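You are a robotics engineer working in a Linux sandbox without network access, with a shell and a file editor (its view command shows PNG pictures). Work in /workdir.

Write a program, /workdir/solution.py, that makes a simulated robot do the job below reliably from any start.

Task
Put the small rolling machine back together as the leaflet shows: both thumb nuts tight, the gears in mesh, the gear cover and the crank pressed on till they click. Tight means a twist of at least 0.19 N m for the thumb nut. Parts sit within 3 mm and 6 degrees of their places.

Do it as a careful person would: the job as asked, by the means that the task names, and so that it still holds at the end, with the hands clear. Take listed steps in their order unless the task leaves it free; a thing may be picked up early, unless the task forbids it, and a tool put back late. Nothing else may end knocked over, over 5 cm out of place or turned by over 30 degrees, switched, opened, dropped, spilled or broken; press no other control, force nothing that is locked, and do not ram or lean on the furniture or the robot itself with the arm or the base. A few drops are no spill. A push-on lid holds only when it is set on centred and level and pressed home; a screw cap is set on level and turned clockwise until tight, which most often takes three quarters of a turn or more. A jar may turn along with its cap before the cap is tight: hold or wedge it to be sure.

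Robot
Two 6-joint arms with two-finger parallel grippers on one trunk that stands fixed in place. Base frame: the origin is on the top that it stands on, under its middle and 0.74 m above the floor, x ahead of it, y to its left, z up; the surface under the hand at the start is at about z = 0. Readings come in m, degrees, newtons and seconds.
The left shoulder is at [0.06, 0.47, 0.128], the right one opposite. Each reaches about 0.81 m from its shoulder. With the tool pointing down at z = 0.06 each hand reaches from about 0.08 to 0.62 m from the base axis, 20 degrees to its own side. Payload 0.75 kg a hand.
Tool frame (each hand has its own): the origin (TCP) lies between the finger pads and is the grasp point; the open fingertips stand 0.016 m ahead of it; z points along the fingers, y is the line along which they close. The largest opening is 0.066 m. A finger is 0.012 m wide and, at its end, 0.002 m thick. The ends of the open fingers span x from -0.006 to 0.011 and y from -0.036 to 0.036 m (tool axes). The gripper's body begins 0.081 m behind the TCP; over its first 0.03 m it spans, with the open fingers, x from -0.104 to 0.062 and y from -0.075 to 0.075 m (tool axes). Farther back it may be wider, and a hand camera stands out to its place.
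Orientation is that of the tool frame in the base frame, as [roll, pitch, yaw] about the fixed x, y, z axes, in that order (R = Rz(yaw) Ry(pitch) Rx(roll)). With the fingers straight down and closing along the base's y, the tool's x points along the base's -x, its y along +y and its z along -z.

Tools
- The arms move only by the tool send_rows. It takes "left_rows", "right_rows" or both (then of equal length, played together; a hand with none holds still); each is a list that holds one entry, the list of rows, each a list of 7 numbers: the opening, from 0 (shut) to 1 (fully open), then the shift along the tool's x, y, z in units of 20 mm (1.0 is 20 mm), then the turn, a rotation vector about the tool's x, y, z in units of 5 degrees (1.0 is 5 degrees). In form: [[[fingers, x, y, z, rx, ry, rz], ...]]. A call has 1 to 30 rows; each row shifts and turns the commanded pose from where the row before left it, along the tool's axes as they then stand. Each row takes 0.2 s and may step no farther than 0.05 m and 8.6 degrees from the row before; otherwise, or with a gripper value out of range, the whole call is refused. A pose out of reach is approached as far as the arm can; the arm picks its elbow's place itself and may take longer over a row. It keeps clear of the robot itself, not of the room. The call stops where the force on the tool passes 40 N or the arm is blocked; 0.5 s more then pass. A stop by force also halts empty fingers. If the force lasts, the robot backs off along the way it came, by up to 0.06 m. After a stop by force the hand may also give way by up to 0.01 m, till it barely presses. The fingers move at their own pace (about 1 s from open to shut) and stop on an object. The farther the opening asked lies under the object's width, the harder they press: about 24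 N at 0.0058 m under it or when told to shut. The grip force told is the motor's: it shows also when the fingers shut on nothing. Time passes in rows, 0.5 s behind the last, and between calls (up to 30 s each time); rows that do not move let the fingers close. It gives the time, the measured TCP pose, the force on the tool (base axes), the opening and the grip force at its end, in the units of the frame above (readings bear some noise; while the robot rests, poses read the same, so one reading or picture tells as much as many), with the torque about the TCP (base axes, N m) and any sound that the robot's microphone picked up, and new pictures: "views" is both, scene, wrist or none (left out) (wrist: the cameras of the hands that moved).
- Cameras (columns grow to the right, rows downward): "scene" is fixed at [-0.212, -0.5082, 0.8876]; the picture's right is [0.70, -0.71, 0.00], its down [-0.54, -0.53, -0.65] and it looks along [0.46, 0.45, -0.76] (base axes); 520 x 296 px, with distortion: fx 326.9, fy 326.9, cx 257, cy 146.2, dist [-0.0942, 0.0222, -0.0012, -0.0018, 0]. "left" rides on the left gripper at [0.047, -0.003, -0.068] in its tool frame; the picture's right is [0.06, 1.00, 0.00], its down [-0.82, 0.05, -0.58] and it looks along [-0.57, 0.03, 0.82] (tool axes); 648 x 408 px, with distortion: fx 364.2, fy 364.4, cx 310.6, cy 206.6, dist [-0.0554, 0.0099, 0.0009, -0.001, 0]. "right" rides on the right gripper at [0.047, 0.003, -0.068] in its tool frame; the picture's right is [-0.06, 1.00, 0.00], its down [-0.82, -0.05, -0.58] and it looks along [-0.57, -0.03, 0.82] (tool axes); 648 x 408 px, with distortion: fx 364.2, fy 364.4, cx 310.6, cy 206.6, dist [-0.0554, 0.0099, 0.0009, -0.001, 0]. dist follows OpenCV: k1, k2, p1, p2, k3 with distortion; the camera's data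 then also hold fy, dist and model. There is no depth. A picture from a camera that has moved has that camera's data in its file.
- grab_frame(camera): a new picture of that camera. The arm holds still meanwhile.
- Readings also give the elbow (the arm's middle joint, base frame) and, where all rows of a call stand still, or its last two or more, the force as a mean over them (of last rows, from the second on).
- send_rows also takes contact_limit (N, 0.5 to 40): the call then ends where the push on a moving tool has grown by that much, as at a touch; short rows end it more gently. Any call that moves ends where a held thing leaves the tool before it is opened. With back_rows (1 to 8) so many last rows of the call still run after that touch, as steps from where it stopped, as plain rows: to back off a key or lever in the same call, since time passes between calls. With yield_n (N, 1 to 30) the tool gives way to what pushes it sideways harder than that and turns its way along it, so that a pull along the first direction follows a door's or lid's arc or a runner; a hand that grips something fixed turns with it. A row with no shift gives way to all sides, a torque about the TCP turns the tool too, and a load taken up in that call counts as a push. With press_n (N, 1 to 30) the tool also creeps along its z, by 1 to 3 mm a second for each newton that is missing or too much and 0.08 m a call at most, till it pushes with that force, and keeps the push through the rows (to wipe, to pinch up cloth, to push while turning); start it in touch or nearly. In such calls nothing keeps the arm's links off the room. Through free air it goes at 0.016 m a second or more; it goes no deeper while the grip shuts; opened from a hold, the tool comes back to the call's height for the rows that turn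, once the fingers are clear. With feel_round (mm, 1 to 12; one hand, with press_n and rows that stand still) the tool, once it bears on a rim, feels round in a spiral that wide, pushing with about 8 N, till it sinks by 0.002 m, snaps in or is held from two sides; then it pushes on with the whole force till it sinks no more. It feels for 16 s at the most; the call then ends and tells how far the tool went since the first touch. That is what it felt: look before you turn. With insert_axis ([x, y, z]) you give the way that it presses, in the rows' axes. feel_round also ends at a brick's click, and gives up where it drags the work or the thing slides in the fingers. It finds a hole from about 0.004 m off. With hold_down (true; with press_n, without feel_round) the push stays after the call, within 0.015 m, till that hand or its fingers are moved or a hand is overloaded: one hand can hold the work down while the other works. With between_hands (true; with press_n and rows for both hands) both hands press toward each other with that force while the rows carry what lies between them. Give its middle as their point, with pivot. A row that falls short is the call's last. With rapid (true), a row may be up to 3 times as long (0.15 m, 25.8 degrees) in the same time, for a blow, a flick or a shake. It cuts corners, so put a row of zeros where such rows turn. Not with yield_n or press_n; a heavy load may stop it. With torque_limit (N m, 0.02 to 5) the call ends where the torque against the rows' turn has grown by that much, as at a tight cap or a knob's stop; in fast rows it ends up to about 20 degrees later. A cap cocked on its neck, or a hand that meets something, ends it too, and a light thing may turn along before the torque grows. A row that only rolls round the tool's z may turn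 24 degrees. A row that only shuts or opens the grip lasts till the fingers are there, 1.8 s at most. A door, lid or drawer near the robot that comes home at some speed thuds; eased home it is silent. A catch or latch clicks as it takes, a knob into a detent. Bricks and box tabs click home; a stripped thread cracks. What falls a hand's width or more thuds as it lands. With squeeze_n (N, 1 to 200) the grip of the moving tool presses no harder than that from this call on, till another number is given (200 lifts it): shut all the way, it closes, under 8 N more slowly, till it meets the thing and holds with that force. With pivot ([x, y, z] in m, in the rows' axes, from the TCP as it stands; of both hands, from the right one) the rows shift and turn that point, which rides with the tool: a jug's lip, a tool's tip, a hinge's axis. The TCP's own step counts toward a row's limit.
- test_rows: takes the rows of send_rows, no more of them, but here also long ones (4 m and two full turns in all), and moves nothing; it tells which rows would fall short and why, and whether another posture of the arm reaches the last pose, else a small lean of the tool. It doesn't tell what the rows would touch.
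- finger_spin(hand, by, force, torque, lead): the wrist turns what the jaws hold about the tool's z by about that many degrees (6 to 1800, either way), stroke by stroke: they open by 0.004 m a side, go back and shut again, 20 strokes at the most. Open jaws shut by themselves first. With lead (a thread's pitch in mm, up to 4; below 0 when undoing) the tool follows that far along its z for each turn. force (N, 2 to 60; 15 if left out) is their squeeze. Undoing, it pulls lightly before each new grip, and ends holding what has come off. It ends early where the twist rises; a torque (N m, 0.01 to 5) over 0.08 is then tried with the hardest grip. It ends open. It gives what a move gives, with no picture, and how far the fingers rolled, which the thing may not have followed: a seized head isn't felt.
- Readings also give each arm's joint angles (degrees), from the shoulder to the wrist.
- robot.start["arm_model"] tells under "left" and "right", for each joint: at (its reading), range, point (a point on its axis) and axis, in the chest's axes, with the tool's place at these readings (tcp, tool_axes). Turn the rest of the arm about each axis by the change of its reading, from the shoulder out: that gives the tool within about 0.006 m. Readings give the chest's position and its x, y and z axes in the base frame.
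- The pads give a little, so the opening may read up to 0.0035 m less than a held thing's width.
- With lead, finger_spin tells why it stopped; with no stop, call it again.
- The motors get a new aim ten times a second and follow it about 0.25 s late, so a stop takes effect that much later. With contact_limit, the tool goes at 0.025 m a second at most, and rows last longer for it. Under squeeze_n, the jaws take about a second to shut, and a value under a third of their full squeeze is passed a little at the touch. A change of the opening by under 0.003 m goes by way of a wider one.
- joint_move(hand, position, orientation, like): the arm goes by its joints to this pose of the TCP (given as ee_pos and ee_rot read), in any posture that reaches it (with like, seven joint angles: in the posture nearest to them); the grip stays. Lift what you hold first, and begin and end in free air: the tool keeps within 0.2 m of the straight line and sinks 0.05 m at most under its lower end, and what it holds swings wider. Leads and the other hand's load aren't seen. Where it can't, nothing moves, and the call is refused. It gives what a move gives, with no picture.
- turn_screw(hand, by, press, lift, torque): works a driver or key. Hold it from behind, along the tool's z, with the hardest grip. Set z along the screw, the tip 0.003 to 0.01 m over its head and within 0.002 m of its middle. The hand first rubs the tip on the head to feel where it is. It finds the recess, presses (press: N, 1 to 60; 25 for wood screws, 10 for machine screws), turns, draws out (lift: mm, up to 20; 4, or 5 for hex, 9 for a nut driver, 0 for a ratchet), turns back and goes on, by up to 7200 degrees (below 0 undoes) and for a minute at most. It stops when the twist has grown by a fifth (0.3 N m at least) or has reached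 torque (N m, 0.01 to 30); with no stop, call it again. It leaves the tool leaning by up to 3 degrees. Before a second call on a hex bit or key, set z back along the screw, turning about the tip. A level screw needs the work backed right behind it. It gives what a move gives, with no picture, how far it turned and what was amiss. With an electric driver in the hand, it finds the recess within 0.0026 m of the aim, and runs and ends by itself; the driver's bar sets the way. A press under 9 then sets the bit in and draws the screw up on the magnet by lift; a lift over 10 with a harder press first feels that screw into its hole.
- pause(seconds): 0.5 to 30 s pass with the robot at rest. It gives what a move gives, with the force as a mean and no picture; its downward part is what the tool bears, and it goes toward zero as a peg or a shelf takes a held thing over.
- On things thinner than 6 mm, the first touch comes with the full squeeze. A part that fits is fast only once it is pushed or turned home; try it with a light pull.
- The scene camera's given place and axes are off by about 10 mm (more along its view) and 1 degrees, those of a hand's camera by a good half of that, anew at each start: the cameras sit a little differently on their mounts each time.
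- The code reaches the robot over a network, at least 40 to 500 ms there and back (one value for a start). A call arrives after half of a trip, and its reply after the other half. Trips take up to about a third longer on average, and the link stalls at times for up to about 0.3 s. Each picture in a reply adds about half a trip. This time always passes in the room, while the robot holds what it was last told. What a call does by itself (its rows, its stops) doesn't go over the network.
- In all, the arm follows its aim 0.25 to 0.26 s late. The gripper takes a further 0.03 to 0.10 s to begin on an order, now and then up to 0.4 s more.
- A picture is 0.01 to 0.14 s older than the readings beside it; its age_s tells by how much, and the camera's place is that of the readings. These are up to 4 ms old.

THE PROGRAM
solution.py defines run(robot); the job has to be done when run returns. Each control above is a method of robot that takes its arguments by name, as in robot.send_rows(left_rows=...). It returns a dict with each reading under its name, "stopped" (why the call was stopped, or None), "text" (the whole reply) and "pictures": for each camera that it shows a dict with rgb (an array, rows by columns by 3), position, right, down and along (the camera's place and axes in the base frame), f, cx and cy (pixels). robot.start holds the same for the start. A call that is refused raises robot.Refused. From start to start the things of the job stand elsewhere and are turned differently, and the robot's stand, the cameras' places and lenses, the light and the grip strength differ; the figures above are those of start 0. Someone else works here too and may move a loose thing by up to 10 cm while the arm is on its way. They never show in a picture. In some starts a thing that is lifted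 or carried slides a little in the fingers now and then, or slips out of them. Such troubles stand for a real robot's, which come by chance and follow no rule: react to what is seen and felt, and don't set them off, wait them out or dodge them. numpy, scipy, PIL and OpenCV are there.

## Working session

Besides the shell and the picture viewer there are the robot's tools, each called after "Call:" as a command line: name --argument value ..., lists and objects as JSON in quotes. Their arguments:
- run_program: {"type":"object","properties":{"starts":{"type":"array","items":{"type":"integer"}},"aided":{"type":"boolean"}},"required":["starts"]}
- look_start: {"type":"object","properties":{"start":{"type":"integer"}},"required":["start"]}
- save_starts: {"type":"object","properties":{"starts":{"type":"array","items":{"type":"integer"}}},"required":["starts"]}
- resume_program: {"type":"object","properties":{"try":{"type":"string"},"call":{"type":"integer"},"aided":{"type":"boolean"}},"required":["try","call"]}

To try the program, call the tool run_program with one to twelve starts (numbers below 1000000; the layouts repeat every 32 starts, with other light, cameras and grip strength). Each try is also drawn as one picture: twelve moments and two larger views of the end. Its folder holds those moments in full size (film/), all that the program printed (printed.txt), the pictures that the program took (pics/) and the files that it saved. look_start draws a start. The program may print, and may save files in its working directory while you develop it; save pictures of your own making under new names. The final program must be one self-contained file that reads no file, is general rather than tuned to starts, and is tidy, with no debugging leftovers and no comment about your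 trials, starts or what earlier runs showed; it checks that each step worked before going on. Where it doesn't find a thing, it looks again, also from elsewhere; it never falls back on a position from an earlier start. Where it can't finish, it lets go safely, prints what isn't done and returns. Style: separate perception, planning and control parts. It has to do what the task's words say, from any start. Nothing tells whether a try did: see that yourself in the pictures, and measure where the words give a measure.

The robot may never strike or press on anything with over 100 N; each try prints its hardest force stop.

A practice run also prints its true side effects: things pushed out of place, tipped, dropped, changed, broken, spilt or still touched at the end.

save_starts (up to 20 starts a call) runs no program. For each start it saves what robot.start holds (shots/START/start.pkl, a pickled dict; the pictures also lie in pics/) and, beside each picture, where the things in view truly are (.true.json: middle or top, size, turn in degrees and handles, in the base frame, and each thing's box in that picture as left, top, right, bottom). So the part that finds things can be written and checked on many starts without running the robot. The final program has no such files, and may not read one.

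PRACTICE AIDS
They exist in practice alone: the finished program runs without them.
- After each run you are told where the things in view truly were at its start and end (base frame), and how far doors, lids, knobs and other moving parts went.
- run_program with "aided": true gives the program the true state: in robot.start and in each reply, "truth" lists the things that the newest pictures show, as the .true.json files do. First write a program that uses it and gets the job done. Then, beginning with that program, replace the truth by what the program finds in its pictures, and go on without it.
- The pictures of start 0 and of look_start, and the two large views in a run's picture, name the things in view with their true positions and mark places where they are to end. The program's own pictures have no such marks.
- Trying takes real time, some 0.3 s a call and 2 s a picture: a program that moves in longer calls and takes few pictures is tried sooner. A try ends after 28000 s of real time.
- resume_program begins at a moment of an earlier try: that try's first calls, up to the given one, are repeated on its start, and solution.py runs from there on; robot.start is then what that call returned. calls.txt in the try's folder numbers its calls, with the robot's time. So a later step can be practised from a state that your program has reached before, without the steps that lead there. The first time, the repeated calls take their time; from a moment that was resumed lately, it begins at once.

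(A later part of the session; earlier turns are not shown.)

```bash
cd /workdir; cat src/f_bench.py src/g_plan.py src/h_grasp.py
```

```text
class Bench:
    """What is known of the table and the things on it."""

    FOG = 0.185

    def __init__(self, shoulders):
        self.fixtures = [Thing(MAST, np.eye(4))] + [Thing(FOOT, shift(x, y)) for x, y, _ in shoulders]
        self.parts, self.machine, self.rack = [], None, None
        self.table = TableMap()
        self.floor = self.FOG
        self.read_map()

    def read_map(self):
        self.table.clear(self.things())
        self.wall, self.clutter = self.table.wall(), self.table.obstacles()

    def things(self, *skip):
        return [thing for thing in self.fixtures + self.parts + [self.machine, self.rack] if thing and thing not in skip]

    def near(self, thing):
        """The things that may hide this one."""
        return [other for other in self.things(thing) if other.distance(thing.middle) < 0.15]

    def points(self, *skip):
        return np.vstack([self.clutter] + [thing.skin for thing in self.things(*skip)])


# ---------------------------------------------------------------------------
# Planning: free room, routes and views
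# ---------------------------------------------------------------------------

DOWN = np.diag([-1.0, 1.0, -1.0])


def tool_frame(p, yaw, tilt=0.0):
    """A tool with level closing line; a tilt above 0 makes its camera look down more steeply."""
    return pose(rot(yaw * Z) @ DOWN @ rot(tilt * Y), p)


class Space:
    """The room that is free for an arm with a given opening and load."""

    FAR = 0.025

    def __init__(self, chain, points, wall, floor, opening, load=None):
        self.chain, self.hand, self.load = chain, hand_shape(round(opening / MM)), load
        self.points, self.wall, self.floor = points, wall, floor
        self.tree = cKDTree(points)

    def hand_gap(self, T):
        """The least distance of the hand and its load from the things."""
        gap = self.FAR
        for shape, place in [(self.hand, T)] + ([(self.load.shape, T @ self.load.pose)] if self.load else []):
            low, high = shape.bounds + [[-self.FAR], [self.FAR]]
            offsets = self.points - apply(place, (low + high) / 2)
            local = offsets[np.einsum("nk,nk->n", offsets, offsets) < norm(high - low) ** 2 / 4] @ place[:3, :3]
            local = local[np.all(np.abs(local) < (high - low) / 2, 1)] + (low + high) / 2
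            if len(local):
                gap = min(gap, shape.distance(local).min())
        return gap

    def line_gap(self, a, b):
        """The least distance of a line from the things."""
        return self.tree.query(np.linspace(a, b, int(norm(b - a) / 0.015) + 2), distance_upper_bound=0.08)[0].min()

    def gap(self, q, table=True):
        """The least distance of arm, hand and load from things, wall and table."""
        T, axes, joints = self.chain.links(q + self.chain.slack(q))
        corners = apply(T, self.hand.corners)
        body = corners[self.hand.corners[:, 2] < -0.015]
        if self.load:
            corners = np.vstack([corners, apply(T @ self.load.pose, self.load.shape.corners)])
        shoulder, _, elbow, wrist = joints[:4]
        crook = shoulder + rot(-0.195 * axes[1]) @ (elbow - shoulder)
        gaps = [self.hand_gap(T), (corners if table else body)[:, 2].min() - self.floor,
                self.wall - corners[:, 1].max(),
                self.wall - max(crook[1] + 0.005 + 0.045 * abs(axes[1, 1]), wrist[1] + 0.03)]
        for a, b, radius in ((shoulder, crook, 0.035), (crook, elbow, 0.035), (elbow, wrist, 0.035)):
            gaps.append(self.line_gap(a, b) - radius)
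        return min(gaps)

    def sweep_is_free(self, a, b, margin, ends):
        """Whether a move by the joints keeps the margin; near the route's ends less will do."""
        n = int(travel(a, b) / 0.02) + 2
        for i in np.argsort(np.arange(1, n + 1) * 0.618 % 1):
            q = a + (b - a) * (i + 1) / n
            wanted = min([margin] + [gap - MM + 6 * margin * travel(q, end) for end, gap in ends])
            if self.gap(q) < wanted:
                return False
        return True

    def ways_out(self, q):
        """(cost, waypoints) of moves that lift the hand out from among the things."""
        T = self.chain.true_pose(q)
        inward = unit((self.chain.shoulder - T[:3, 3]) * [1, 1, 0])
        first = self.chain.joints_for(shift(z=0.03) @ T)
        ways = [(0.0, [q])]
        for rise, back in itertools.product((0.03, 0.08, 0.14, 0.22), (0.0, 0.06, -0.06)):
            top = self.chain.joints_for(pose(p=rise * Z + back * inward) @ T)
            if top is not None and np.abs(top - q).max() < 80 * DEG:
                ways.append((rise + abs(back), [q, top] if first is None or rise < 0.05 else [q, first, top]))
        return ways

    def route(self, start, goal, margin):
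        """Joint waypoints from start to goal: straight if that is free, else over or round the things."""
        ends = [(start, self.gap(start)), (goal, self.gap(goal))]
        known = {}

        def free(*path):
            for a, b in zip(path, path[1:]):
                key = (a.tobytes(), b.tobytes())
                if key not in known:
                    known[key] = self.sweep_is_free(a, b, margin, ends)
                if not known[key]:
                    return False
            return True

        outs, homes = self.ways_out(start), self.ways_out(goal)
        for (_, out), (_, home) in sorted(itertools.product(outs, homes), key=lambda p: p[0][0] + p[1][0])[:60]:
            if free(*out) and free(*home) and free(out[-1], home[-1]):
                return (out + home[::-1])[1:]
        trees = [[way for _, way in ways if free(*way)] for ways in (outs, homes)]
        rng = np.random.default_rng(0)
        for n in range(900):
            grown, other = trees[n % 2], trees[1 - n % 2]
            q = grown[rng.integers(len(grown))][-1] + rng.normal(size=6) * rng.choice([3, 8, 20]) * DEG
            q = np.clip(q + rng.uniform(0, 0.4) * (other[0][0] - q), Chain.LOW, Chain.HIGH)
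            way, back = (min(tree, key=lambda way: travel(way[-1], q)) for tree in (grown, other))
            if free(way[-1], q):
                grown.append(way + [q])
                if free(q, back[-1]):
                    path = (way + [q] + back[::-1])[::-1 if n % 2 else 1]
                    for i in range(len(path) - 2, 0, -1):
                        if free(path[i - 1], path[i + 1]):
                            del path[i]
                    return path[1:]
        return None


def travel(a, b):
    """About how far the hand's outermost points go between two sets of joints."""
    return np.abs(b - a) @ [0.45, 0.45, 0.4, 0.22, 0.22, 0.12]


def arm_points(chain, q):
    """An arm that stands still, as an obstacle for the other one."""
    T, _, (shoulder, _, elbow, wrist, *_) = chain.links(q + chain.slack(q))
    things = [Thing(ARM_HAND, T)]
    for a, b in ((shoulder, elbow), (elbow, wrist)):
        along = unit(b - a)
        across = unit(np.cross(along, [0.1, 0.2, 1.3]))
        things.append(Thing(ARM_LINK, pose(np.c_[across, np.cross(along, across), along], a)))
    return np.vstack([thing.skin for thing in things])


def strain(q):
    """A cost that grows as joints near their limits and the wrist twists."""
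    room = np.minimum(q - Chain.LOW, Chain.HIGH - q)
    return np.sum(np.maximum(0, 1 - room / (12 * DEG)) ** 2) + 0.15 * q[3] ** 2 + 0.05 * q[5] ** 2


def view_joints(chain, mount, target, distance, bearing, slant, roll):
    """Joints that show a target a little above the picture's middle, clear of the fingers.

    The camera stands at a slant off the vertical, on a bearing counted from that of the shoulder.
    """
    bearing += yaw_to(chain.shoulder - target)
    towards = -np.array([np.sin(slant) * np.cos(bearing), np.sin(slant) * np.sin(bearing), np.cos(slant)])
    eye = target - distance * towards
    right = unit(np.cross(rot((yaw_to(eye - chain.shoulder) + roll) * Z)[:, 0], towards))
    R = np.c_[right, np.cross(towards, right), towards] @ rot(-14 * DEG * X)
    return chain.joints_for(pose(R, eye) @ inv(mount))


def plan_view(space, screens, mount, target, distance, bearing, slant):
    """Joints for a view of a target past the screens, as near to the wished one as may be; None if there are none."""
    changes = itertools.product((0, 0.03, 0.06, 0.1, 0.16), (0, 0.4, -0.4, 1.2, -1.2, np.pi), (0, -0.25, 0.25, 0.5),
                                (0, 0.6, -0.6, 1.2, -1.2, 2, -2, 3))
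    best, least = None, np.inf
    for cost, (farther, aside, lower, roll) in sorted((np.abs(c) @ [8, 0.7, 2, 0.2], c) for c in changes):
        if cost > least:
            break
        q = view_joints(space.chain, mount, target, distance + farther, bearing + aside, slant + lower, roll)
        if q is None or cost + strain(q) > least or space.gap(q) < 18 * MM:
            continue
        eye = (space.chain.true_pose(q) @ mount)[:3, 3]
        if not any(thing.hides(target + 0.01 * np.array([X, Y, -X, -Y]), eye).any() for thing in screens):
            best, least = q, cost + strain(q)
    return best


class Coverage:
    """Chooses views that show what has not been looked at, the likeliest places first."""

    def __init__(self, cells, weights, arms):
        self.cells, self.weights = cells, weights / weights.sum()
        self.views = []
        targets = sheet_of(np.arange(-0.04, 0.62, 0.11), np.arange(-0.44, 0.6, 0.11)).reshape(-1, 3)
        angles = (0, 0, 0), (0, 0.55, 0), (np.pi, 0.4, 0), (1.6, 0.45, 0), (-1.6, 0.45, 0), (0, 0.1, 1.5), (0, 0.1, -1.5)
        for arm, target, view in itertools.product(arms, targets, angles):
            q = view_joints(arm.chain, arm.mount, target, 0.35 + 0.06 * view[1], *view)
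            if q is not None and strain(q) < 1:
                self.views.append((arm, q, self.shown(arm.preview(q))))

    def shown(self, picture):
        return picture.shows(self.cells) & (norm(self.cells - picture.pose[:3, 3]) < 0.45)

    def add(self, picture, things):
        shown = self.shown(picture)
        for thing in things:
            shown[shown] &= ~thing.hides(self.cells[shown], picture.pose[:3, 3])
        self.weights[shown] *= 0.2

    def next_view(self, active):
        """(gain, arm, joints) of the best view that is left, which is then spent."""
        gains = [self.weights[shown].sum() * (1 if arm is active else 0.5) / (1 + travel(arm.q, q))
                 for arm, q, shown in self.views]
        arm, q, shown = self.views.pop(np.argmax(gains))
        return self.weights[shown].sum(), arm, q


# ---------------------------------------------------------------------------
# Planning: grips that suit both where a part waits and where it goes
# ---------------------------------------------------------------------------

PAD = np.array([1.0, 0.0, 9.0]) * MM
TIP_ENDS = np.array([[-5, 0, 16], [9.5, 0, 16]]) * MM
TILTS = np.array([0, 12, -12, 24, -24, 36, -36, 48, -48]) * DEG
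SPARE = 12 * MM


@dataclass
class Berth:
    """A pose of a part, which it enters and leaves straight up and down over so much height."""
    pose: np.ndarray
    rise: float = 30 * MM


def grip_on(shape, turn, tilt, lowest=-np.inf, pad=PAD):
    """The tool's pose in a part's frame, with the fingertips no lower than given."""
    T = tool_frame((0, 0, 0), turn, tilt) @ pose(p=-pad)
    return shift(z=max(HANDLING[shape].tips * MM, lowest) - apply(T, TIP_ENDS)[:, 2].min()) @ T


def clearing(shape):
    """How far the hand rises from a grip until it is clear of the part."""
    return shape.bounds[1, 2] - HANDLING[shape].tips * MM + 14 * MM


def column_cost(space, T, rise, wanted):
    """The cost of moving the tool straight up and down over a pose."""
    joints = [space.chain.joints_for(shift(z=h) @ T) for h in (0, rise / 2, rise)]
    if any(q is None for q in joints) or np.abs(joints[0] - joints[-1]).max() > 70 * DEG:
        return np.inf
    least = np.inf
    for q in joints:
        least = min(least, space.gap(q, table=False))
        if least < 0.5 * MM:
            return np.inf
    return max(map(strain, joints)) + 3 * max(0, 1 - least / wanted) ** 2


def softness(chain, T):
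    """A cost for fine work far out, where the arm gives way."""
    return (norm((T[:3, 3] - chain.shoulder)[:2]) / 0.52) ** 6


def place_options(space, shape, grip, goal):
    """(cost, pose) of the part at its goal, in all its like-looking turns, the best first."""
    period = shape.period or np.pi / 12
    poses = [goal.pose @ upright((0, 0, 0), k * period) for k in range(round(2 * np.pi / period))]
    costs = [column_cost(space, T @ grip, max(goal.rise, clearing(shape)), 6 * MM) for T in poses]
    return sorted(((cost, T) for cost, T in zip(costs, poses) if cost < np.inf), key=lambda option: option[0])


def plan_grip(space, shape, source, goal):
    """(cost, grip) of the best grip for carrying a part from one berth to another; the cost may be endless."""
    best = np.inf, None
    lowest = 1.2 * MM - min(source.pose[2, 3], goal.pose[2, 3])
    turns = HANDLING[shape].turns or np.arange(24) * np.pi / 12
    for tilt in TILTS:
        fixed = 2 * abs(tilt) + softness(space.chain, goal.pose) + 0.3 * softness(space.chain, source.pose)
        if tilt < 0 and (is_tall(shape) or shape is PLATE):
            fixed += 8 * tilt ** 2
        if best[0] < fixed:
            continue
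        grips = [grip_on(shape, turn, tilt, lowest) for turn in turns]
        costs = [column_cost(space, source.pose @ grip, max(source.rise, clearing(shape)), 10 * MM) for grip in grips]
        for k in np.argsort(costs)[:2 if shape.period > TOOTH else 1]:
            if fixed + costs[k] < best[0]:
                for cost, _ in place_options(space, shape, grips[k], goal)[:1]:
                    best = min(best, (fixed + costs[k] + cost, grips[k]), key=lambda option: option[0])
    return best


def plan_relay(giver, taker, shape, source, goal, spots):
    """(cost, berth) of a place on the table where one arm can leave a part for the other."""
    def farness(spot):
        return sum(softness(space.chain, pose(p=spot)) for space in (giver, taker))

    best, tried = (np.inf, None), []
    for spot in sorted(spots, key=farness):
        if best[0] < 2.0 + 0.3 * len(tried) or len(tried) == 8:
            break
        if all(norm(spot - other) > 0.05 for other in tried):
            tried.append(spot)
            for yaw in np.arange(0, shape.period, 45 * DEG) if shape.period else [0]:
                berth = Berth(upright(spot, yaw))
                cost = plan_grip(taker, shape, berth, goal)[0]
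                if cost < best[0]:
                    best = min(best, (cost + plan_grip(giver, shape, source, berth)[0], berth), key=lambda o: o[0])
    return best


def plan_inspection(space, preview, machine, spread, point, hover):
    """Lookouts from which the camera sees the machine past the load, each with the pose over the hover at its height."""
    home, options, given = space.chain.joints_for(hover), [], []
    offsets = [np.zeros(3)] + [r * np.array([np.cos(a), np.sin(a), 0])
                               for r in (0.03, 0.05, 0.08, 0.12, 0.17) for a in (np.arange(8) * np.pi / 4)]
    for rise, offset in itertools.product((0, 0.025, 0.055), offsets):
        above = shift(z=rise) @ hover
        T = pose(p=machine.pose[:3, :3] @ offset) @ above
        q = space.chain.joints_for(T)
        if q is not None and np.abs(q - home).max() < 50 * DEG:
            doubt, count = doubt_left(preview(q), machine, spread, point, [Thing(space.load.shape, T @ space.load.pose)])
            cost = doubt / (0.25 * MM) + 3 * max(0, 1 - count / 90) + (norm(offset) + rise) / 0.08 + strain(q)
            options.append((cost + 2 * (space.load.shape is WIPER and abs(offset[1]) < 0.02), T, above, doubt, count))
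    for cost, T, above, doubt, count in sorted(options, key=lambda option: option[0]):
        if any(norm(T[:3, 3] - other) < 0.05 for other in given):
            continue
        joints = [space.chain.joints_for(blend(T, above, t)) for t in np.arange(7) / 6]
        if all(q is not None and space.gap(q) > wanted * MM for q, wanted in zip(joints, (6, 2, 1, 0, 0, -0.5, -0.5))):
            say("inspection", (T - hover)[:3, 3] / MM @ machine.pose[:3, :3], "doubt %.2f n %d cost %.2f" % (doubt / MM, count, cost))  #dev
            given.append(T[:3, 3])
            yield T, above
    yield hover, hover


def plan_stroke(space, nut):
    """(cost, grips) for the longest clockwise turn of a nut; the grips are in the nut's frame."""
    best = np.inf, None
    turns = -np.arange(24) * np.pi / 12
    for tilt in TILTS:
        fixed = 3 * abs(tilt) + softness(space.chain, nut)
        if best[0] < fixed + 1:
            break
        grips = [grip_on(NUT, turn, tilt, 9.5 * MM, PAD * Z) for turn in turns]
        joints = [space.chain.joints_for(nut @ grip) for grip in grips]
        free = [q is not None and np.all(np.minimum(q - Chain.LOW, Chain.HIGH - q) > 2 * DEG)
                and space.gap(q) > 2.5 * MM for q in joints]
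        for first in np.flatnonzero(free):
            run = [first]
            while len(run) < 23 and free[(run[-1] + 1) % 24] \
                    and np.abs(joints[(run[-1] + 1) % 24] - joints[run[-1]]).max() < 45 * DEG:
                run.append((run[-1] + 1) % 24)
            cost = fixed + 20 / max(len(run) - 1, 0.01)
            if len(run) > 4 and cost < best[0] and column_cost(space, nut @ grips[first], 0.035, 6 * MM) < np.inf:
                best = cost, [grips[k] for k in run]
    return best
```

```bash
cd /workdir; cat src/a_base.py src/c_kit.py
```

```text
"""Put the small rolling machine together.

The file has four parts: geometry and the models of robot and kit, perception,
planning, and control with the steps of the leaflet.  Lengths are in metres,
angles in radians, and poses are 4 x 4 matrices.
"""
import copy
import itertools
from dataclasses import dataclass
from functools import cached_property, lru_cache

import cv2
import numpy as np
from scipy.spatial import cKDTree
from scipy.spatial.transform import Rotation

MM = 1e-3
DEG = np.pi / 180
X, Y, Z = np.eye(3)


class Trouble(Exception):
    """A step did not work out."""


# ---------------------------------------------------------------------------
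# Geometry
# ---------------------------------------------------------------------------

def rot(vector):
    return cv2.Rodrigues(np.asarray(vector, float))[0]


def rotvec(R):
    return Rotation.from_matrix(R).as_rotvec()


def pose(R=np.eye(3), p=(0, 0, 0)):
    T = np.eye(4)
    T[:3, :3] = R
    T[:3, 3] = p
    return T


def shift(x=0.0, y=0.0, z=0.0):
    return pose(p=(x, y, z))


def upright(p, yaw=0.0):
    return pose(rot(yaw * Z), p)


def twist(x):
    return pose(rot(x[3:6]), x[:3])


def untwist(T):
    return np.r_[T[:3, 3], rotvec(T[:3, :3])]


def inv(T):
    return pose(T[:3, :3].T, -T[:3, :3].T @ T[:3, 3])


def apply(T, points):
    return np.asarray(points) @ T[:3, :3].T + T[:3, 3]


def norm(v):
    return np.linalg.norm(v, axis=-1)


def unit(v):
    return v / (norm(v)[..., None] + 1e-12)


def wrap(angle, period=2 * np.pi):
    return (angle + period / 2) % period - period / 2


def yaw_of(T):
    return np.arctan2(T[1, 0] - T[0, 1], T[0, 0] + T[1, 1])


def lean_of(T):
    return np.arccos(np.clip(T[2, 2], -1, 1))


def yaw_to(v):
    return np.arctan2(v[1], v[0])


def blend(A, B, t):
    """The pose a fraction t of the way from A to B."""
    R = A[:3, :3] @ rot(t * rotvec(A[:3, :3].T @ B[:3, :3]))
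    return pose(R, A[:3, 3] + t * (B[:3, 3] - A[:3, 3]))


def level_fit(model, seen):
    """The pose on the table that best carries points in x and y onto others."""
    a, b = (points @ [1, 1j] for points in (model, seen))
    turn = np.angle(np.vdot(a - a.mean(), b - b.mean()))
    origin = b.mean() - np.exp(1j * turn) * a.mean()
    return upright((origin.real, origin.imag, 0), turn)


def sigmas(*values):
    """Three lengths in mm and three angles in degrees, as a twist."""
    return np.array(values, float) * np.repeat([MM, DEG], 3)


# ---------------------------------------------------------------------------
# The arm's kinematics
# ---------------------------------------------------------------------------

class Chain:
    """One arm: the pose that its joints read, and the pose that it truly has."""

    ELBOW = np.array([0.0594, 0.0, 0.3])
    FOREARM = 0.3
    HAND = 0.1995
    LOW = np.array([-150, -70, 24, -120, 12, -168]) * DEG
    HIGH = np.array([150, 66, 168, 120, 121, 168]) * DEG

    def __init__(self, side, shoulder):
        self.sign = 1 if side == "left" else -1
        self.shoulder = np.array(shoulder, float)
        self.offsets = np.zeros(6)
        self.sag = np.zeros(3)

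    def links(self, q):
        """The tool's pose, and the axis of each joint with a point on it."""
        s = self.sign
        waist = rot(-s * q[0] * Z)
        upper = waist @ rot(q[1] * Y)
        fore = upper @ rot(q[2] * Y)
        roll = fore @ rot(-s * q[3] * Z)
        hand = roll @ rot(q[4] * Y) @ rot(-s * q[5] * Z)
        elbow = self.shoulder + upper @ self.ELBOW
        wrist = elbow + self.FOREARM * fore[:, 2]
        axes = np.array([-s * Z, waist[:, 1], waist[:, 1], -s * fore[:, 2], roll[:, 1], -s * hand[:, 2]])
        points = np.array([self.shoulder, self.shoulder, elbow, wrist, wrist, wrist])
        return pose(hand, wrist + self.HAND * hand[:, 2]), axes, points

    def forward(self, q):
        return self.links(q)[0]

    def inverse(self, T):
        """Joints for a pose, elbow up and wrist bent down; None beyond the arm's length."""
        s = self.sign
        w = T[:3, 3] - self.HAND * T[:3, 2] - self.shoulder
        upper, far = norm(self.ELBOW), norm(w)
        if not 0.05 < far < upper + self.FOREARM:
            return None
        knee = np.arctan2(self.ELBOW[0], self.ELBOW[2])
        inner = np.arccos((upper ** 2 + far ** 2 - self.FOREARM ** 2) / (2 * upper * far))
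        bend = np.arccos((far ** 2 - upper ** 2 - self.FOREARM ** 2) / (2 * upper * self.FOREARM))
        heading = np.arctan2(w[1], w[0])
        lift = np.arctan2(norm(w[:2]), w[2]) - inner - knee
        M = (rot(heading * Z) @ rot((lift + bend + knee) * Y)).T @ T[:3, :3]
        return np.array([-s * heading, lift, bend + knee, -s * np.arctan2(M[1, 2], M[0, 2]),
                         np.arccos(np.clip(M[2, 2], -1, 1)), -s * np.arctan2(M[2, 1], -M[2, 0])])

    def jacobian(self, q, point=None):
        T, axes, points = self.links(q)
        point = T[:3, 3] if point is None else point
        return np.vstack([np.cross(axes, point - points).T, axes.T])

    @staticmethod
    def levers(q):
        """How far out the upper arm, the forearm and the hand point."""
        upper, fore = np.sin(q[1] + 0.2), np.sin(q[1] + q[2])
        return upper, fore, fore * np.cos(q[4]) + np.cos(q[1] + q[2]) * np.sin(q[4]) * np.cos(q[3])

    def slack(self, q, offsets=None, sag=None):
        """How far each joint truly stands from its reading."""
        slack = np.array(self.offsets if offsets is None else offsets)
        sag = self.sag if sag is None else sag
        upper, fore, hand = self.levers(q)
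        slack[[1, 2, 4]] += sag * [upper + 0.6 * fore, fore - 1, hand]
        return slack

    def true_pose(self, q):
        return self.forward(q + self.slack(q))

    def joints_for(self, T):
        """The readings at which the tool truly has this pose; None if out of reach."""
        true = self.inverse(T)
        if true is None:
            return None
        q = true - self.slack(true - self.offsets)
        return q if np.all(q > self.LOW) and np.all(q < self.HIGH) else None


# The kit, in mm.  Each part has its origin in its lowest face and z up; the
# machine's frame is that of the housing, with x toward the long roller.
DECK, ROD_TOP, PLATE_SEAT = 26, 156, 136
ROD_X, SLOT_X, ROLLER_X = 54, 32, 13
STUB, BARREL_TOP = 11, 120.5
TOOTH = 36 * DEG


def housing_shape():
    shape = Shape("end housing", 2.0).frame(66, 33, DECK, pitch=4).box(66, 33, 0, DECK)
    shape.ring(6.45, DECK, ROLLER_X, 1).ring(4.4, DECK, -ROLLER_X, 1)
    for side in (-1, 1):
        shape.frame(3.4, 10.45, DECK, side * SLOT_X, 1, 3).cylinder(3, DECK, ROD_TOP, side * ROD_X)
        shape.flank(2.95, DECK + 8, 138, side * ROD_X, 5).ring(2.5, ROD_TOP, side * ROD_X)
    return shape


def roller_shape(name, length):
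    shape = Shape(name, period=0).cylinder(4, 0, length - 1.5).cylinder(12.5, STUB + 0.5, BARREL_TOP - 0.5)
    shape.ring(12.05, BARREL_TOP).ring(12.5, STUB + 0.5).flank(12.5, STUB + 3, BARREL_TOP - 2, pitch=4)
    return shape.ring(2.5, length).flank(4, BARREL_TOP + 2, length - 2, pitch=2)


def wiper_shape():
    shape = Shape("blue wiper", period=np.pi).box(2.55, 10.05, 0, 120).frame(2.55, 10.05, 120).frame(2.55, 10.05, 0)
    for x, y in itertools.product((-2.55, 2.55), (-10.05, 10.05)):
        shape.line((x, y, 0), (x, y, 120), pitch=4)
    return shape


def plate_shape():
    shape = Shape("side plate", period=np.pi).box(66, 27, 0, 6).frame(66, 27, 6, pitch=3.5)
    for side in (-1, 1):
        shape.ring(7.4, 6, side * ROLLER_X).ring(3.6, 6, side * ROD_X)
    return shape


def gear_shape():
    shape = Shape("brass gear", 1.1, TOOTH).ring(4.4, 10, sign=1).cylinder(14.5, 0, 10)
    for k, side in itertools.product(range(10), (-1, 1)):
        a, b, c = np.array([[9.7, side * 1.7, 10], [12.5, side * 1.62, 10], [15, side * 0.8, 10]]) @ rot(-k * TOOTH * Z)
        shape.line(a, b, pitch=0.9).line(b, c, pitch=0.8)
    return shape


def cover_shape():
    shape = Shape("gear cover", 1.3, np.pi).box(34, 21, 0, 26).frame(34, 21, 26, pitch=2.5)
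    return shape.ring(4.8, 26, ROLLER_X, 1).ring(4.8, 26, -ROLLER_X, 1)


def crank_shape():
    shape = Shape("crank", 1.3).cylinder(8.4, 0, 18).ring(8.6, 18).flank(8.35, 2, 16)
    shape.cylinder(8.7, 4, 35, 65).ring(8.7, 34.3, 65).flank(8.85, 12, 32, 65, 2).box(32, 6.5, 0, 4, 40)
    return shape.line((9, 6.55, 4), (56, 6.55, 4), pitch=2).line((9, -6.55, 4), (56, -6.55, 4), pitch=2)


HOUSING, WIPER, PLATE = housing_shape(), wiper_shape(), plate_shape()
GEAR, COVER, CRANK = gear_shape(), cover_shape(), crank_shape()
LONG_ROLLER, SHORT_ROLLER = roller_shape("long roller", 168), roller_shape("short roller", 152)
TUBE = Shape("spacer tube", 1.2, 0).cylinder(6.4, 0, 110).ring(6.45, 110).ring(3.64, 110, sign=1).ring(6.5, 0)
TUBE.flank(6.5, 2, 108, pitch=4)
BUSH = Shape("nylon bush", 1.3, 0).cylinder(10.4, 6.2, 14).cylinder(7, 0, 6.2).ring(10.43, 14).ring(10.43, 6.25)
BUSH.ring(4.35, 14, sign=1)
NUT = Shape("thumb nut", 1.3, 0).cylinder(12.6, 7.4, 16.6).cylinder(7, 0, 7.4).ring(12.44, 17).ring(12.74, 7.4)
NUT.ring(3.54, 17, sign=1)

# The tall parts wait in a rack, the others on the table or on a low rest.
RACKED = [(LONG_ROLLER, (-60, 35, 9)), (SHORT_ROLLER, (0, 35, 9)), (TUBE, (60, 35, 20)),
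          (WIPER, (-60, -35, 6)), (WIPER, (0, -35, 6)), (TUBE, (60, -35, 20))]
LOOSE = {HOUSING: 1, PLATE: 1, COVER: 1, CRANK: 1, GEAR: 2, BUSH: 2, NUT: 2}
PLATE_REST = 12 * MM
REST = Shape("rest").box(6, 40, 0, 11, 34).box(6, 40, 0, 11, -34)
RACK = Shape("rack").box(90, 65, 0, 20).box(3, 3, 20, 40, 60, 35).box(3, 3, 20, 40, 60, -35)
MAST = Shape("mast").cylinder(48, 0, 110).cylinder(40, 110, 450, -25)
FOOT = Shape("foot of an arm").cylinder(105, 0, 22).cylinder(65, 22, 55)
ARM_LINK = Shape("link of an arm").cylinder(55, -30, 330)
ARM_HAND = Shape("other hand").box(105, 90, -215, -60, -15).box(45, 75, -60, 25)
LEAFLET_HEIGHT, LEAFLET_LEAN = 0.265, 0.44


@dataclass(frozen=True)
class Handling:
    """How a part is gripped; lengths in mm."""
    width: float             # between the fingers
    tips: float              # height of the fingertips on the part
    turns: tuple = ()        # the tool's yaws on the part; any if none is given
    lift: float = 30         # straight up from where it waits


def is_tall(shape):
    return shape.bounds[1, 2] > 0.1


HALF_TURN = (0, np.pi)
HANDLING = {
    LONG_ROLLER: Handling(25, 97), SHORT_ROLLER: Handling(25, 97), WIPER: Handling(20, 96, HALF_TURN),
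    TUBE: Handling(12, 86, lift=36), PLATE: Handling(54, -5, HALF_TURN), BUSH: Handling(20, 7.7),
    NUT: Handling(24, 8.5), GEAR: Handling(28.5, 2.3, tuple(np.arange(10) * TOOTH)),
    COVER: Handling(42, 9, HALF_TURN), CRANK: Handling(16.8, 4, HALF_TURN),
}


@dataclass(frozen=True)
class Step:
    """Where a part goes in the machine; the heights are those of its foot, in mm."""
    shape: Shape
    x: float
    gates: tuple             # where it has to find its way onto or into something
    seat: float              # where it ends

    @property
    def rest(self):
        """Where it comes to rest when it is set on; a nut then stands on its thread."""
        return self.seat + THREAD * (self.shape is NUT)

    @property
    def rise(self):
        """From there up to where it is free of the machine, in m."""
        return (max(self.gates[0], LONG_TOP * (self.shape is COVER)) + 8 - self.rest) * MM


LONG_TOP, SHORT_TOP, ROD_LEDGE, PLATE_TOP, GEAR_TOP, THREAD = 183, 167, 140, 142, 160, 7
STEPS = [
    Step(LONG_ROLLER, ROLLER_X, (DECK,), DECK - STUB), Step(SHORT_ROLLER, -ROLLER_X, (DECK,), DECK - STUB),
    Step(WIPER, SLOT_X, (DECK,), 14), Step(WIPER, -SLOT_X, (DECK,), 14),
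    Step(TUBE, ROD_X, (ROD_TOP, ROD_LEDGE), DECK), Step(TUBE, -ROD_X, (ROD_TOP, ROD_LEDGE), DECK),
    Step(PLATE, 0, (LONG_TOP, SHORT_TOP, ROD_TOP, ROD_LEDGE), PLATE_SEAT),
    Step(BUSH, ROLLER_X, (LONG_TOP, PLATE_TOP), PLATE_SEAT), Step(BUSH, -ROLLER_X, (SHORT_TOP, PLATE_TOP), PLATE_SEAT),
    Step(NUT, ROD_X, (ROD_TOP,), PLATE_TOP), Step(NUT, -ROD_X, (ROD_TOP,), PLATE_TOP),
    Step(GEAR, ROLLER_X, (LONG_TOP,), 150), Step(GEAR, -ROLLER_X, (SHORT_TOP, GEAR_TOP), 150),
    Step(COVER, 0, (GEAR_TOP,), PLATE_TOP), Step(CRANK, ROLLER_X, (LONG_TOP,), 168),
]


@lru_cache(None)
def machine_shape(done):
    """The machine after so many steps."""
    shape = Shape("machine").join(HOUSING, 0, 0, done < 7)
    for step in STEPS[:done]:
        shape.join(step.shape, step.x, step.seat, done >= 7 and step.shape not in (GEAR, WIPER, TUBE))
    for side in (-1, 1):
        shape.flank(2.9, 143, ROD_TOP - 1, side * ROD_X, 2)
        if done >= 7:
            shape.ring(2.5, ROD_TOP, side * ROD_X)
    return shape
```

```bash
cd /workdir; cat src/d_vision.py
```

```text
# ---------------------------------------------------------------------------
# Perception: fitting a shape to a picture
# ---------------------------------------------------------------------------

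LINEAR = ((np.arange(256) / 255) ** 2.2).astype(np.float32)


def sample(image, pixels):
    pixels = np.ascontiguousarray(pixels, np.float32)
    return cv2.remap(image, pixels, None, cv2.INTER_LINEAR, borderMode=cv2.BORDER_REPLICATE)


def edge_channels(gx, gy, weight):
    """Edge directions from colour gradients: two channels regardless of sign, two with it."""
    def total(image):
        return image[..., 0] + image[..., 1] + image[..., 2]
    xx, yy = total(gx * gx), total(gy * gy)
    plain, signed = weight / (xx + yy + 20.0 ** 2), weight / np.sqrt(3 * (xx + yy + 40.0 ** 2))
    return np.dstack([(xx - yy) * plain, 2 * total(gx * gy) * plain, total(gx) * signed, total(gy) * signed])


class Picture:
    """A picture in linear light with its lens, and where the camera stood."""

    def __init__(self, data):
        self.rgb = np.asarray(data["rgb"], np.uint8)
        light = cv2.GaussianBlur(LINEAR[self.rgb], (0, 0), 0.6)
        self.light = light * np.float32(0.25 / max(np.percentile(light[::4, ::4, 1], 65), 0.01))
        self.size = np.array(self.rgb.shape[1::-1])
        self.focal = np.array([data["f"], data.get("fy", data["f"])])
        self.centre = np.array([data["cx"], data["cy"]])
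        self.lens = np.array(data.get("dist", np.zeros(5)), float)
        u, _, v = np.linalg.svd(np.c_[data["right"], data["down"], data["along"]])
        self.pose = pose(u @ v, data["position"])
        self.free = np.zeros(self.rgb.shape[:2], np.float32)
        self.free[3:-3, 3:-3] = 1
        self.joints = None
        self._maps = {}

    def project(self, points):
        """Pixels of points in the camera's frame."""
        depth = np.maximum(points[..., 2], 0.004)
        x, y = points[..., 0] / depth, points[..., 1] / depth
        r = np.minimum(x * x + y * y, 2)
        k1, k2, p1, p2, k3 = self.lens
        bent = np.stack([x * k + 2 * p1 * x * y + p2 * (r + 2 * x * x),
                         y * k + 2 * p2 * x * y + p1 * (r + 2 * y * y)], -1)
        return bent * self.focal + self.centre

    def pixels(self, points):
        """Pixels of points in the base frame."""
        return self.project(apply(inv(self.pose), points))

    def shows(self, points):
        local = apply(inv(self.pose), np.atleast_2d(points))
        return (sample(self.free, self.project(local)[None])[0] > 0.99) & (local[:, 2] > 0.5 * norm(local))

    def mask_fingers(self, mount, opening):
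        outline = np.array([[30, 70, -36], [30, 14, -36], [15.9, 17.4, -20], [8.9, 2.1, 15.5], [8.7, 0, 16],
                            [-1.2, 0, 16], [-25.5, 6.7, -50.3]]) * MM + opening / 2 * Y
        covered = np.zeros(self.free.shape, np.uint8)
        for side in (1, -1):
            pixels = self.project(apply(inv(mount), outline * [1, side, 1]))
            border = self.centre[0] + side * 2000
            polygon = np.vstack([pixels, [[pixels[-1, 0], 900], [border, 900], [border, pixels[0, 1]]]])
            cv2.fillPoly(covered, [np.clip(polygon, -3000, 3000).astype(np.int32)], 1)
        self.free[cv2.dilate(covered, np.ones((7, 7), np.uint8)) > 0] = 0

    @cached_property
    def colours(self):
        """Where the picture shows bare wood, blue and black."""
        red, green, blue = cv2.split(cv2.GaussianBlur(self.light, (0, 0), 1.0) + 1e-3)
        red, blue = np.log(red / green), np.log(blue / green)
        masks = {"wood": (blue > -1.7) & (blue < -0.4) & (red > -0.25) & (red < 0.5) & (green > 0.03),
                 "blue": (blue > 0.45) & (blue - red > 1.0), "black": (green < 0.07) & (blue > -0.7) & (blue < 0.45)}
        return {name: self.free * mask for name, mask in masks.items()}

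    def colour_at(self, colour, points):
        """For a sheet of points: 1 where they look like this, and 1 where they are in view."""
        local = apply(inv(self.pose), points).astype(np.float32)
        pixels, ahead = self.project(local), local[..., 2] > 0.5 * norm(local)
        return sample(self.colours[colour], pixels) * ahead, sample(self.free, pixels) * ahead

    def edge_map(self, blur):
        if 0 not in self._maps:
            tone = np.sqrt(self.light) * 255
            self._maps[0] = edge_channels(cv2.Sobel(tone, -1, 1, 0) / 4, cv2.Sobel(tone, -1, 0, 1) / 4, self.free)
        if blur not in self._maps:
            self._maps[blur] = cv2.GaussianBlur(self._maps[0], (0, 0), blur) * np.float32(np.hypot(1, blur / 1.5))
        return self._maps[blur]

    def find_edges(self, pixels, normals, signs, reach):
        """How far along its normal each pixel is from the likeliest edge, and that edge's strength."""
        half = np.ceil(reach.max()) + 2
        steps = np.arange(-half - 1, half + 1.1, 0.5)
        along = normals[:, ::-1] * [1, -1]
        line = pixels[:, None] + steps[None, :, None] * normals[:, None]
        light = sum(sample(self.light, line + k * along[:, None]) for k in (-1, 0, 1)) / 3
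        tone = np.sqrt(light) * 255
        change, steps = tone[:, 4:] - tone[:, :-4], steps[2:-2]
        strength = norm(change) * (change.sum(2) * signs[:, None] >= 0)
        peaks = np.zeros_like(strength)
        peaks[:, 1:-1] = strength[:, 1:-1] * (strength[:, 1:-1] >= np.maximum(strength[:, :-2], strength[:, 2:]))
        liking = np.minimum(peaks, 50 + 0.1 * peaks) * np.exp(-(steps / reach[:, None]) ** 2)
        liking *= np.abs(steps) <= reach[:, None] + 0.25
        rows, best = np.arange(len(pixels)), liking.argmax(1)
        slope = norm(light[:, 4:] - light[:, :-4])
        near = np.clip(best[:, None] + np.arange(-2, 3), 1, len(steps) - 2)
        top = near[rows, slope[rows[:, None], near].argmax(1)]
        a, b, c = slope[rows, top - 1], slope[rows, top], slope[rows, top + 1]
        offset = steps[top] + 0.5 * np.clip(0.5 * (a - c) / np.minimum(a - 2 * b + c, -1e-9), -1, 1)
        return offset, peaks[rows, best] * (liking[rows, best] > 0)


@dataclass
class Fit:
    pose: np.ndarray        # of the thing, in the base frame
    information: np.ndarray  # what the edges tell of a twist in the thing's frame
    spread: np.ndarray      # root of the twist's covariance afterwards
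    support: float          # share of the edge points in view that lie on an edge
    count: int              # edge points in view
    evidence: float = 0.0   # length of outline that lies on an edge, less the length that does not


def spread_about(pivot, *values):
    """Root of a twist's covariance: so many mm along, and degrees about, axes through a pivot."""
    T = pivot if np.ndim(pivot) == 2 else pose(p=pivot)
    R, p = T[:3, :3], T[:3, 3]
    return np.block([[R, np.cross(p, R.T).T], [np.zeros((3, 3)), R]]) * sigmas(*values)


def visible_edges(picture, shape, T, others):
    eye = picture.pose[:3, 3]
    own_eye = apply(inv(T), eye)
    points, tangents, signs = shape.edges(own_eye)
    seen = ~shape.hides(points, own_eye, -0.35 * MM)
    for other in others:
        seen &= ~other.hides(apply(T, points), eye)
    return points[seen], tangents[seen], signs[seen]


def linearise(picture, T, points, tangents):
    """Pixels, edge normals, and how a twist of the thing moves each pixel along its normal."""
    to_camera = inv(picture.pose) @ T
    pixels = picture.project(apply(to_camera, points))
    moves = np.stack([picture.project(apply(to_camera, points + 1e-5 * e)) - pixels for e in (X, Y, Z)], 1) / 1e-5
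    along = unit(np.einsum("nk,nkc->nc", tangents, moves))
    normals = along[:, ::-1] * [-1, 1]
    slopes = np.einsum("nkc,nc->nk", moves, normals)
    return pixels, normals, np.hstack([slopes, np.cross(points, slopes)])


def search(picture, shape, T, spread, others):
    """The best pose within the spread, by annealing a cloud of poses on the edge map."""
    rng = np.random.default_rng(0)
    points, tangents, signs = visible_edges(picture, shape, T, others)
    near = norm((picture.pixels(apply(T, points)) - picture.centre) / picture.size) < 0.8
    chosen = rng.permutation(np.flatnonzero(near))[:220]
    if len(chosen) < 8:
        return np.zeros(spread.shape[1])
    points, tangents, signs = points[chosen], tangents[chosen], signs[chosen]
    _, normals, J = linearise(picture, T, points, tangents)
    J = J @ spread
    wobble = np.sqrt(np.mean((J * J).sum(1)))
    if wobble < 0.7:
        return np.zeros(spread.shape[1])
    nx, ny = normals.T
    plain = signs == 0
    wanted = np.c_[(nx * nx - ny * ny) * plain, 2 * nx * ny * plain, nx * signs, ny * signs].astype(np.float32)
    to_camera = inv(picture.pose) @ T

    def scores(cloud, blur):
        twists = cloud @ spread.T
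        R = (to_camera[:3, :3] @ Rotation.from_rotvec(twists[:, 3:]).as_matrix()).astype(np.float32)
        moved = points.astype(np.float32) @ R.transpose(0, 2, 1)
        moved += apply(to_camera, twists[:, :3])[:, None].astype(np.float32)
        found = np.einsum("snc,nc->sn", sample(picture.edge_map(blur), picture.project(moved)), wanted)
        return np.minimum(found, 0.9).mean(1) - 0.003 * (cloud * cloud).sum(1)

    blurs = [b for b in (8, 4, 2) if b < wobble / 2] + [1, 1]
    cloud = rng.normal(size=(3000 if wobble > 4 else 800, spread.shape[1])) * 1.2
    cloud[0] = 0
    for blur in blurs:
        root = np.linalg.cholesky(np.linalg.inv(np.eye(J.shape[1]) + J.T @ J / len(J) / (0.6 * blur) ** 2))
        for keep in (40, 15):
            elite = cloud[np.argsort(-scores(cloud, blur))[:keep]]
            cloud = np.vstack([elite, np.repeat(elite, 400 // keep, 0)])
            cloud[keep:] += rng.normal(size=cloud[keep:].shape) @ root.T * rng.uniform(0.2, 1, (len(cloud) - keep, 1))
    return cloud[np.argmax(scores(cloud, 1))]


def locate(picture, shape, guess, spread, others=()):
    """Fit a shape to a picture, from a guess of its pose and the spread of that guess."""
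    k = spread.shape[1]
    z = search(picture, shape, guess, spread, others)
    for reach in (3.0, 2.0, 1.5, 1.5):
        T = guess @ twist(spread @ z)
        points, tangents, signs = visible_edges(picture, shape, T, others)
        seen = picture.shows(apply(T, points)) if len(points) else np.zeros(0, bool)
        if seen.sum() < 8:
            return Fit(guess, np.zeros((6, 6)), spread, 0.0, int(seen.sum()))
        pixels, normals, J = linearise(picture, T, points[seen], tangents[seen])
        offset, strength = picture.find_edges(pixels, normals, signs[seen], np.full(len(pixels), reach))
        share = np.clip(cKDTree(pixels).query(pixels, 2)[0][:, 1] / 1.5, 0.05, 1)
        trust = share * strength ** 2 / (strength ** 2 + 14.0 ** 2) / 0.45 ** 2
        A, step = J @ spread, np.zeros(k)
        for _ in range(5):
            miss = offset - A @ step
            weight = trust / (1 + (miss / (0.35 * reach)) ** 2) ** 2
            H = A.T @ (A * weight[:, None]) + np.eye(k)
            step = np.linalg.solve(H, A.T @ (weight * offset) - z)
        z = z + step
    hits = (np.abs(miss) < 0.9) * np.minimum(strength / 16, 1)
    after = spread @ np.linalg.cholesky(np.linalg.inv(H))
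    return Fit(guess @ twist(spread @ z), J.T @ (J * weight[:, None]), after, share @ hits / share.sum(), len(pixels),
               share @ (1.5 * hits - 0.5))


def track(picture, shape, guess, tight, wide, others=()):
    """Fit a shape that has most likely stayed where it was, but may have moved."""
    best = locate(picture, shape, guess, tight, others)
    for _ in range(3):
        moved = locate(picture, shape, best.pose, wide, others)
        if moved.evidence < best.evidence + 0.08 * abs(best.evidence) + 3:
            break
        best = moved
    return best


def doubt_left(picture, thing, spread, point, others):
    """How far sideways a point of a thing would still be in doubt after a fit, and from how many edge points."""
    points, tangents, _ = visible_edges(picture, thing.shape, thing.pose, others)
    seen = picture.shows(apply(thing.pose, points)) if len(points) else []
    if np.sum(seen) >= 8:
        A = linearise(picture, thing.pose, points[seen], tangents[seen])[2] @ spread / 1.5
        spread = spread @ np.linalg.cholesky(np.linalg.inv(A.T @ A + np.eye(A.shape[1])))
    return np.linalg.norm((spread[:3].T + np.cross(spread[3:].T, point))[:, :2]), np.sum(seen)


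# ---------------------------------------------------------------------------
# Perception: calibrating a hand's camera and its arm
# ---------------------------------------------------------------------------

def fit_mount(shots, mount):
    """How the camera sits on the hand, from (picture, opening) pairs that show the fingers."""
    tool = inv(mount)
    spread = spread_about(mount, 5, 5, 7, 0.5, 0.5, 0.5)
    support = []
    for picture, opening in shots:
        picture.pose = np.eye(4)
        fit = locate(picture, finger_shape(opening), tool, spread)
        support.append(fit.support)
        if fit.support > 0.7:
            tool, spread = fit.pose, fit.spread
    if max(support) <= 0.7:
        raise Trouble("the hand's camera does not show its fingers")
    return inv(tool)


class Calibration:
    """Joint offsets, sag and camera mount of an arm, from views of one thing on the table."""

    PRIOR = np.r_[np.array([1.5, 0.35, 0.35, 3, 3, 4, 0.2, 0.2, 0.3]) * DEG,
                  sigmas(0.5, 0.15, 0.4, 0.1, 0.3, 0.2), sigmas(30, 30, 0.3, 0.02, 0.02, 10)]
    SCATTER = np.diag(sigmas(0.25, 0.25, 0.25, 0.06, 0.06, 0.06) ** 2)

    def __init__(self, chain, mount, landmark):
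        self.chain, self.first_mount, self.first_landmark = chain, mount, landmark
        self.x = np.r_[chain.offsets, chain.sag, np.zeros(12)]
        self.root = np.diag(self.PRIOR)
        self.views = []

    def mount(self, x=None):
        return twist((self.x if x is None else x)[9:15]) @ self.first_mount

    def landmark(self, x=None):
        return self.first_landmark @ twist((self.x if x is None else x)[15:])

    def seen_from(self, q, x):
        return inv(self.chain.forward(q + self.chain.slack(q, x[:6], x[6:9])) @ self.mount(x)) @ self.landmark(x)

    def miss(self, q, seen, x):
        D = inv(seen) @ self.seen_from(q, x)
        return np.r_[D[:3, 3], rotvec(D[:3, :3])]

    def slopes(self, q, seen):
        here = self.miss(q, seen, self.x)
        return np.array([self.miss(q, seen, self.x + e) - here for e in 1e-6 * np.eye(len(self.x))]).T / 1e-6

    def spread(self, q):
        """How far off the landmark may appear from these joints."""
        A = self.slopes(q, self.seen_from(q, self.x)) @ self.root
        return np.linalg.cholesky(2 * A @ A.T + 9 * self.SCATTER)

    def add(self, q, seen, information):
        covariance = np.linalg.inv(information + np.eye(6)) + self.SCATTER
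        self.views.append((q, seen, np.linalg.inv(np.linalg.cholesky(covariance))))
        for _ in range(4):
            H, b = np.diag(self.PRIOR ** -2), self.x / self.PRIOR ** 2
            for joints, found, whiten in self.views:
                r, A = whiten @ self.miss(joints, found, self.x), whiten @ self.slopes(joints, found)
                weight = 1 / (1 + r @ r / 30) if len(self.views) > 3 else 1
                H, b = H + weight * A.T @ A, b + weight * A.T @ r
            self.x = self.x - np.linalg.solve(H, b)
        self.root = np.linalg.cholesky(np.linalg.inv(H))
        self.chain.offsets, self.chain.sag = self.x[:6], self.x[6:9]
```

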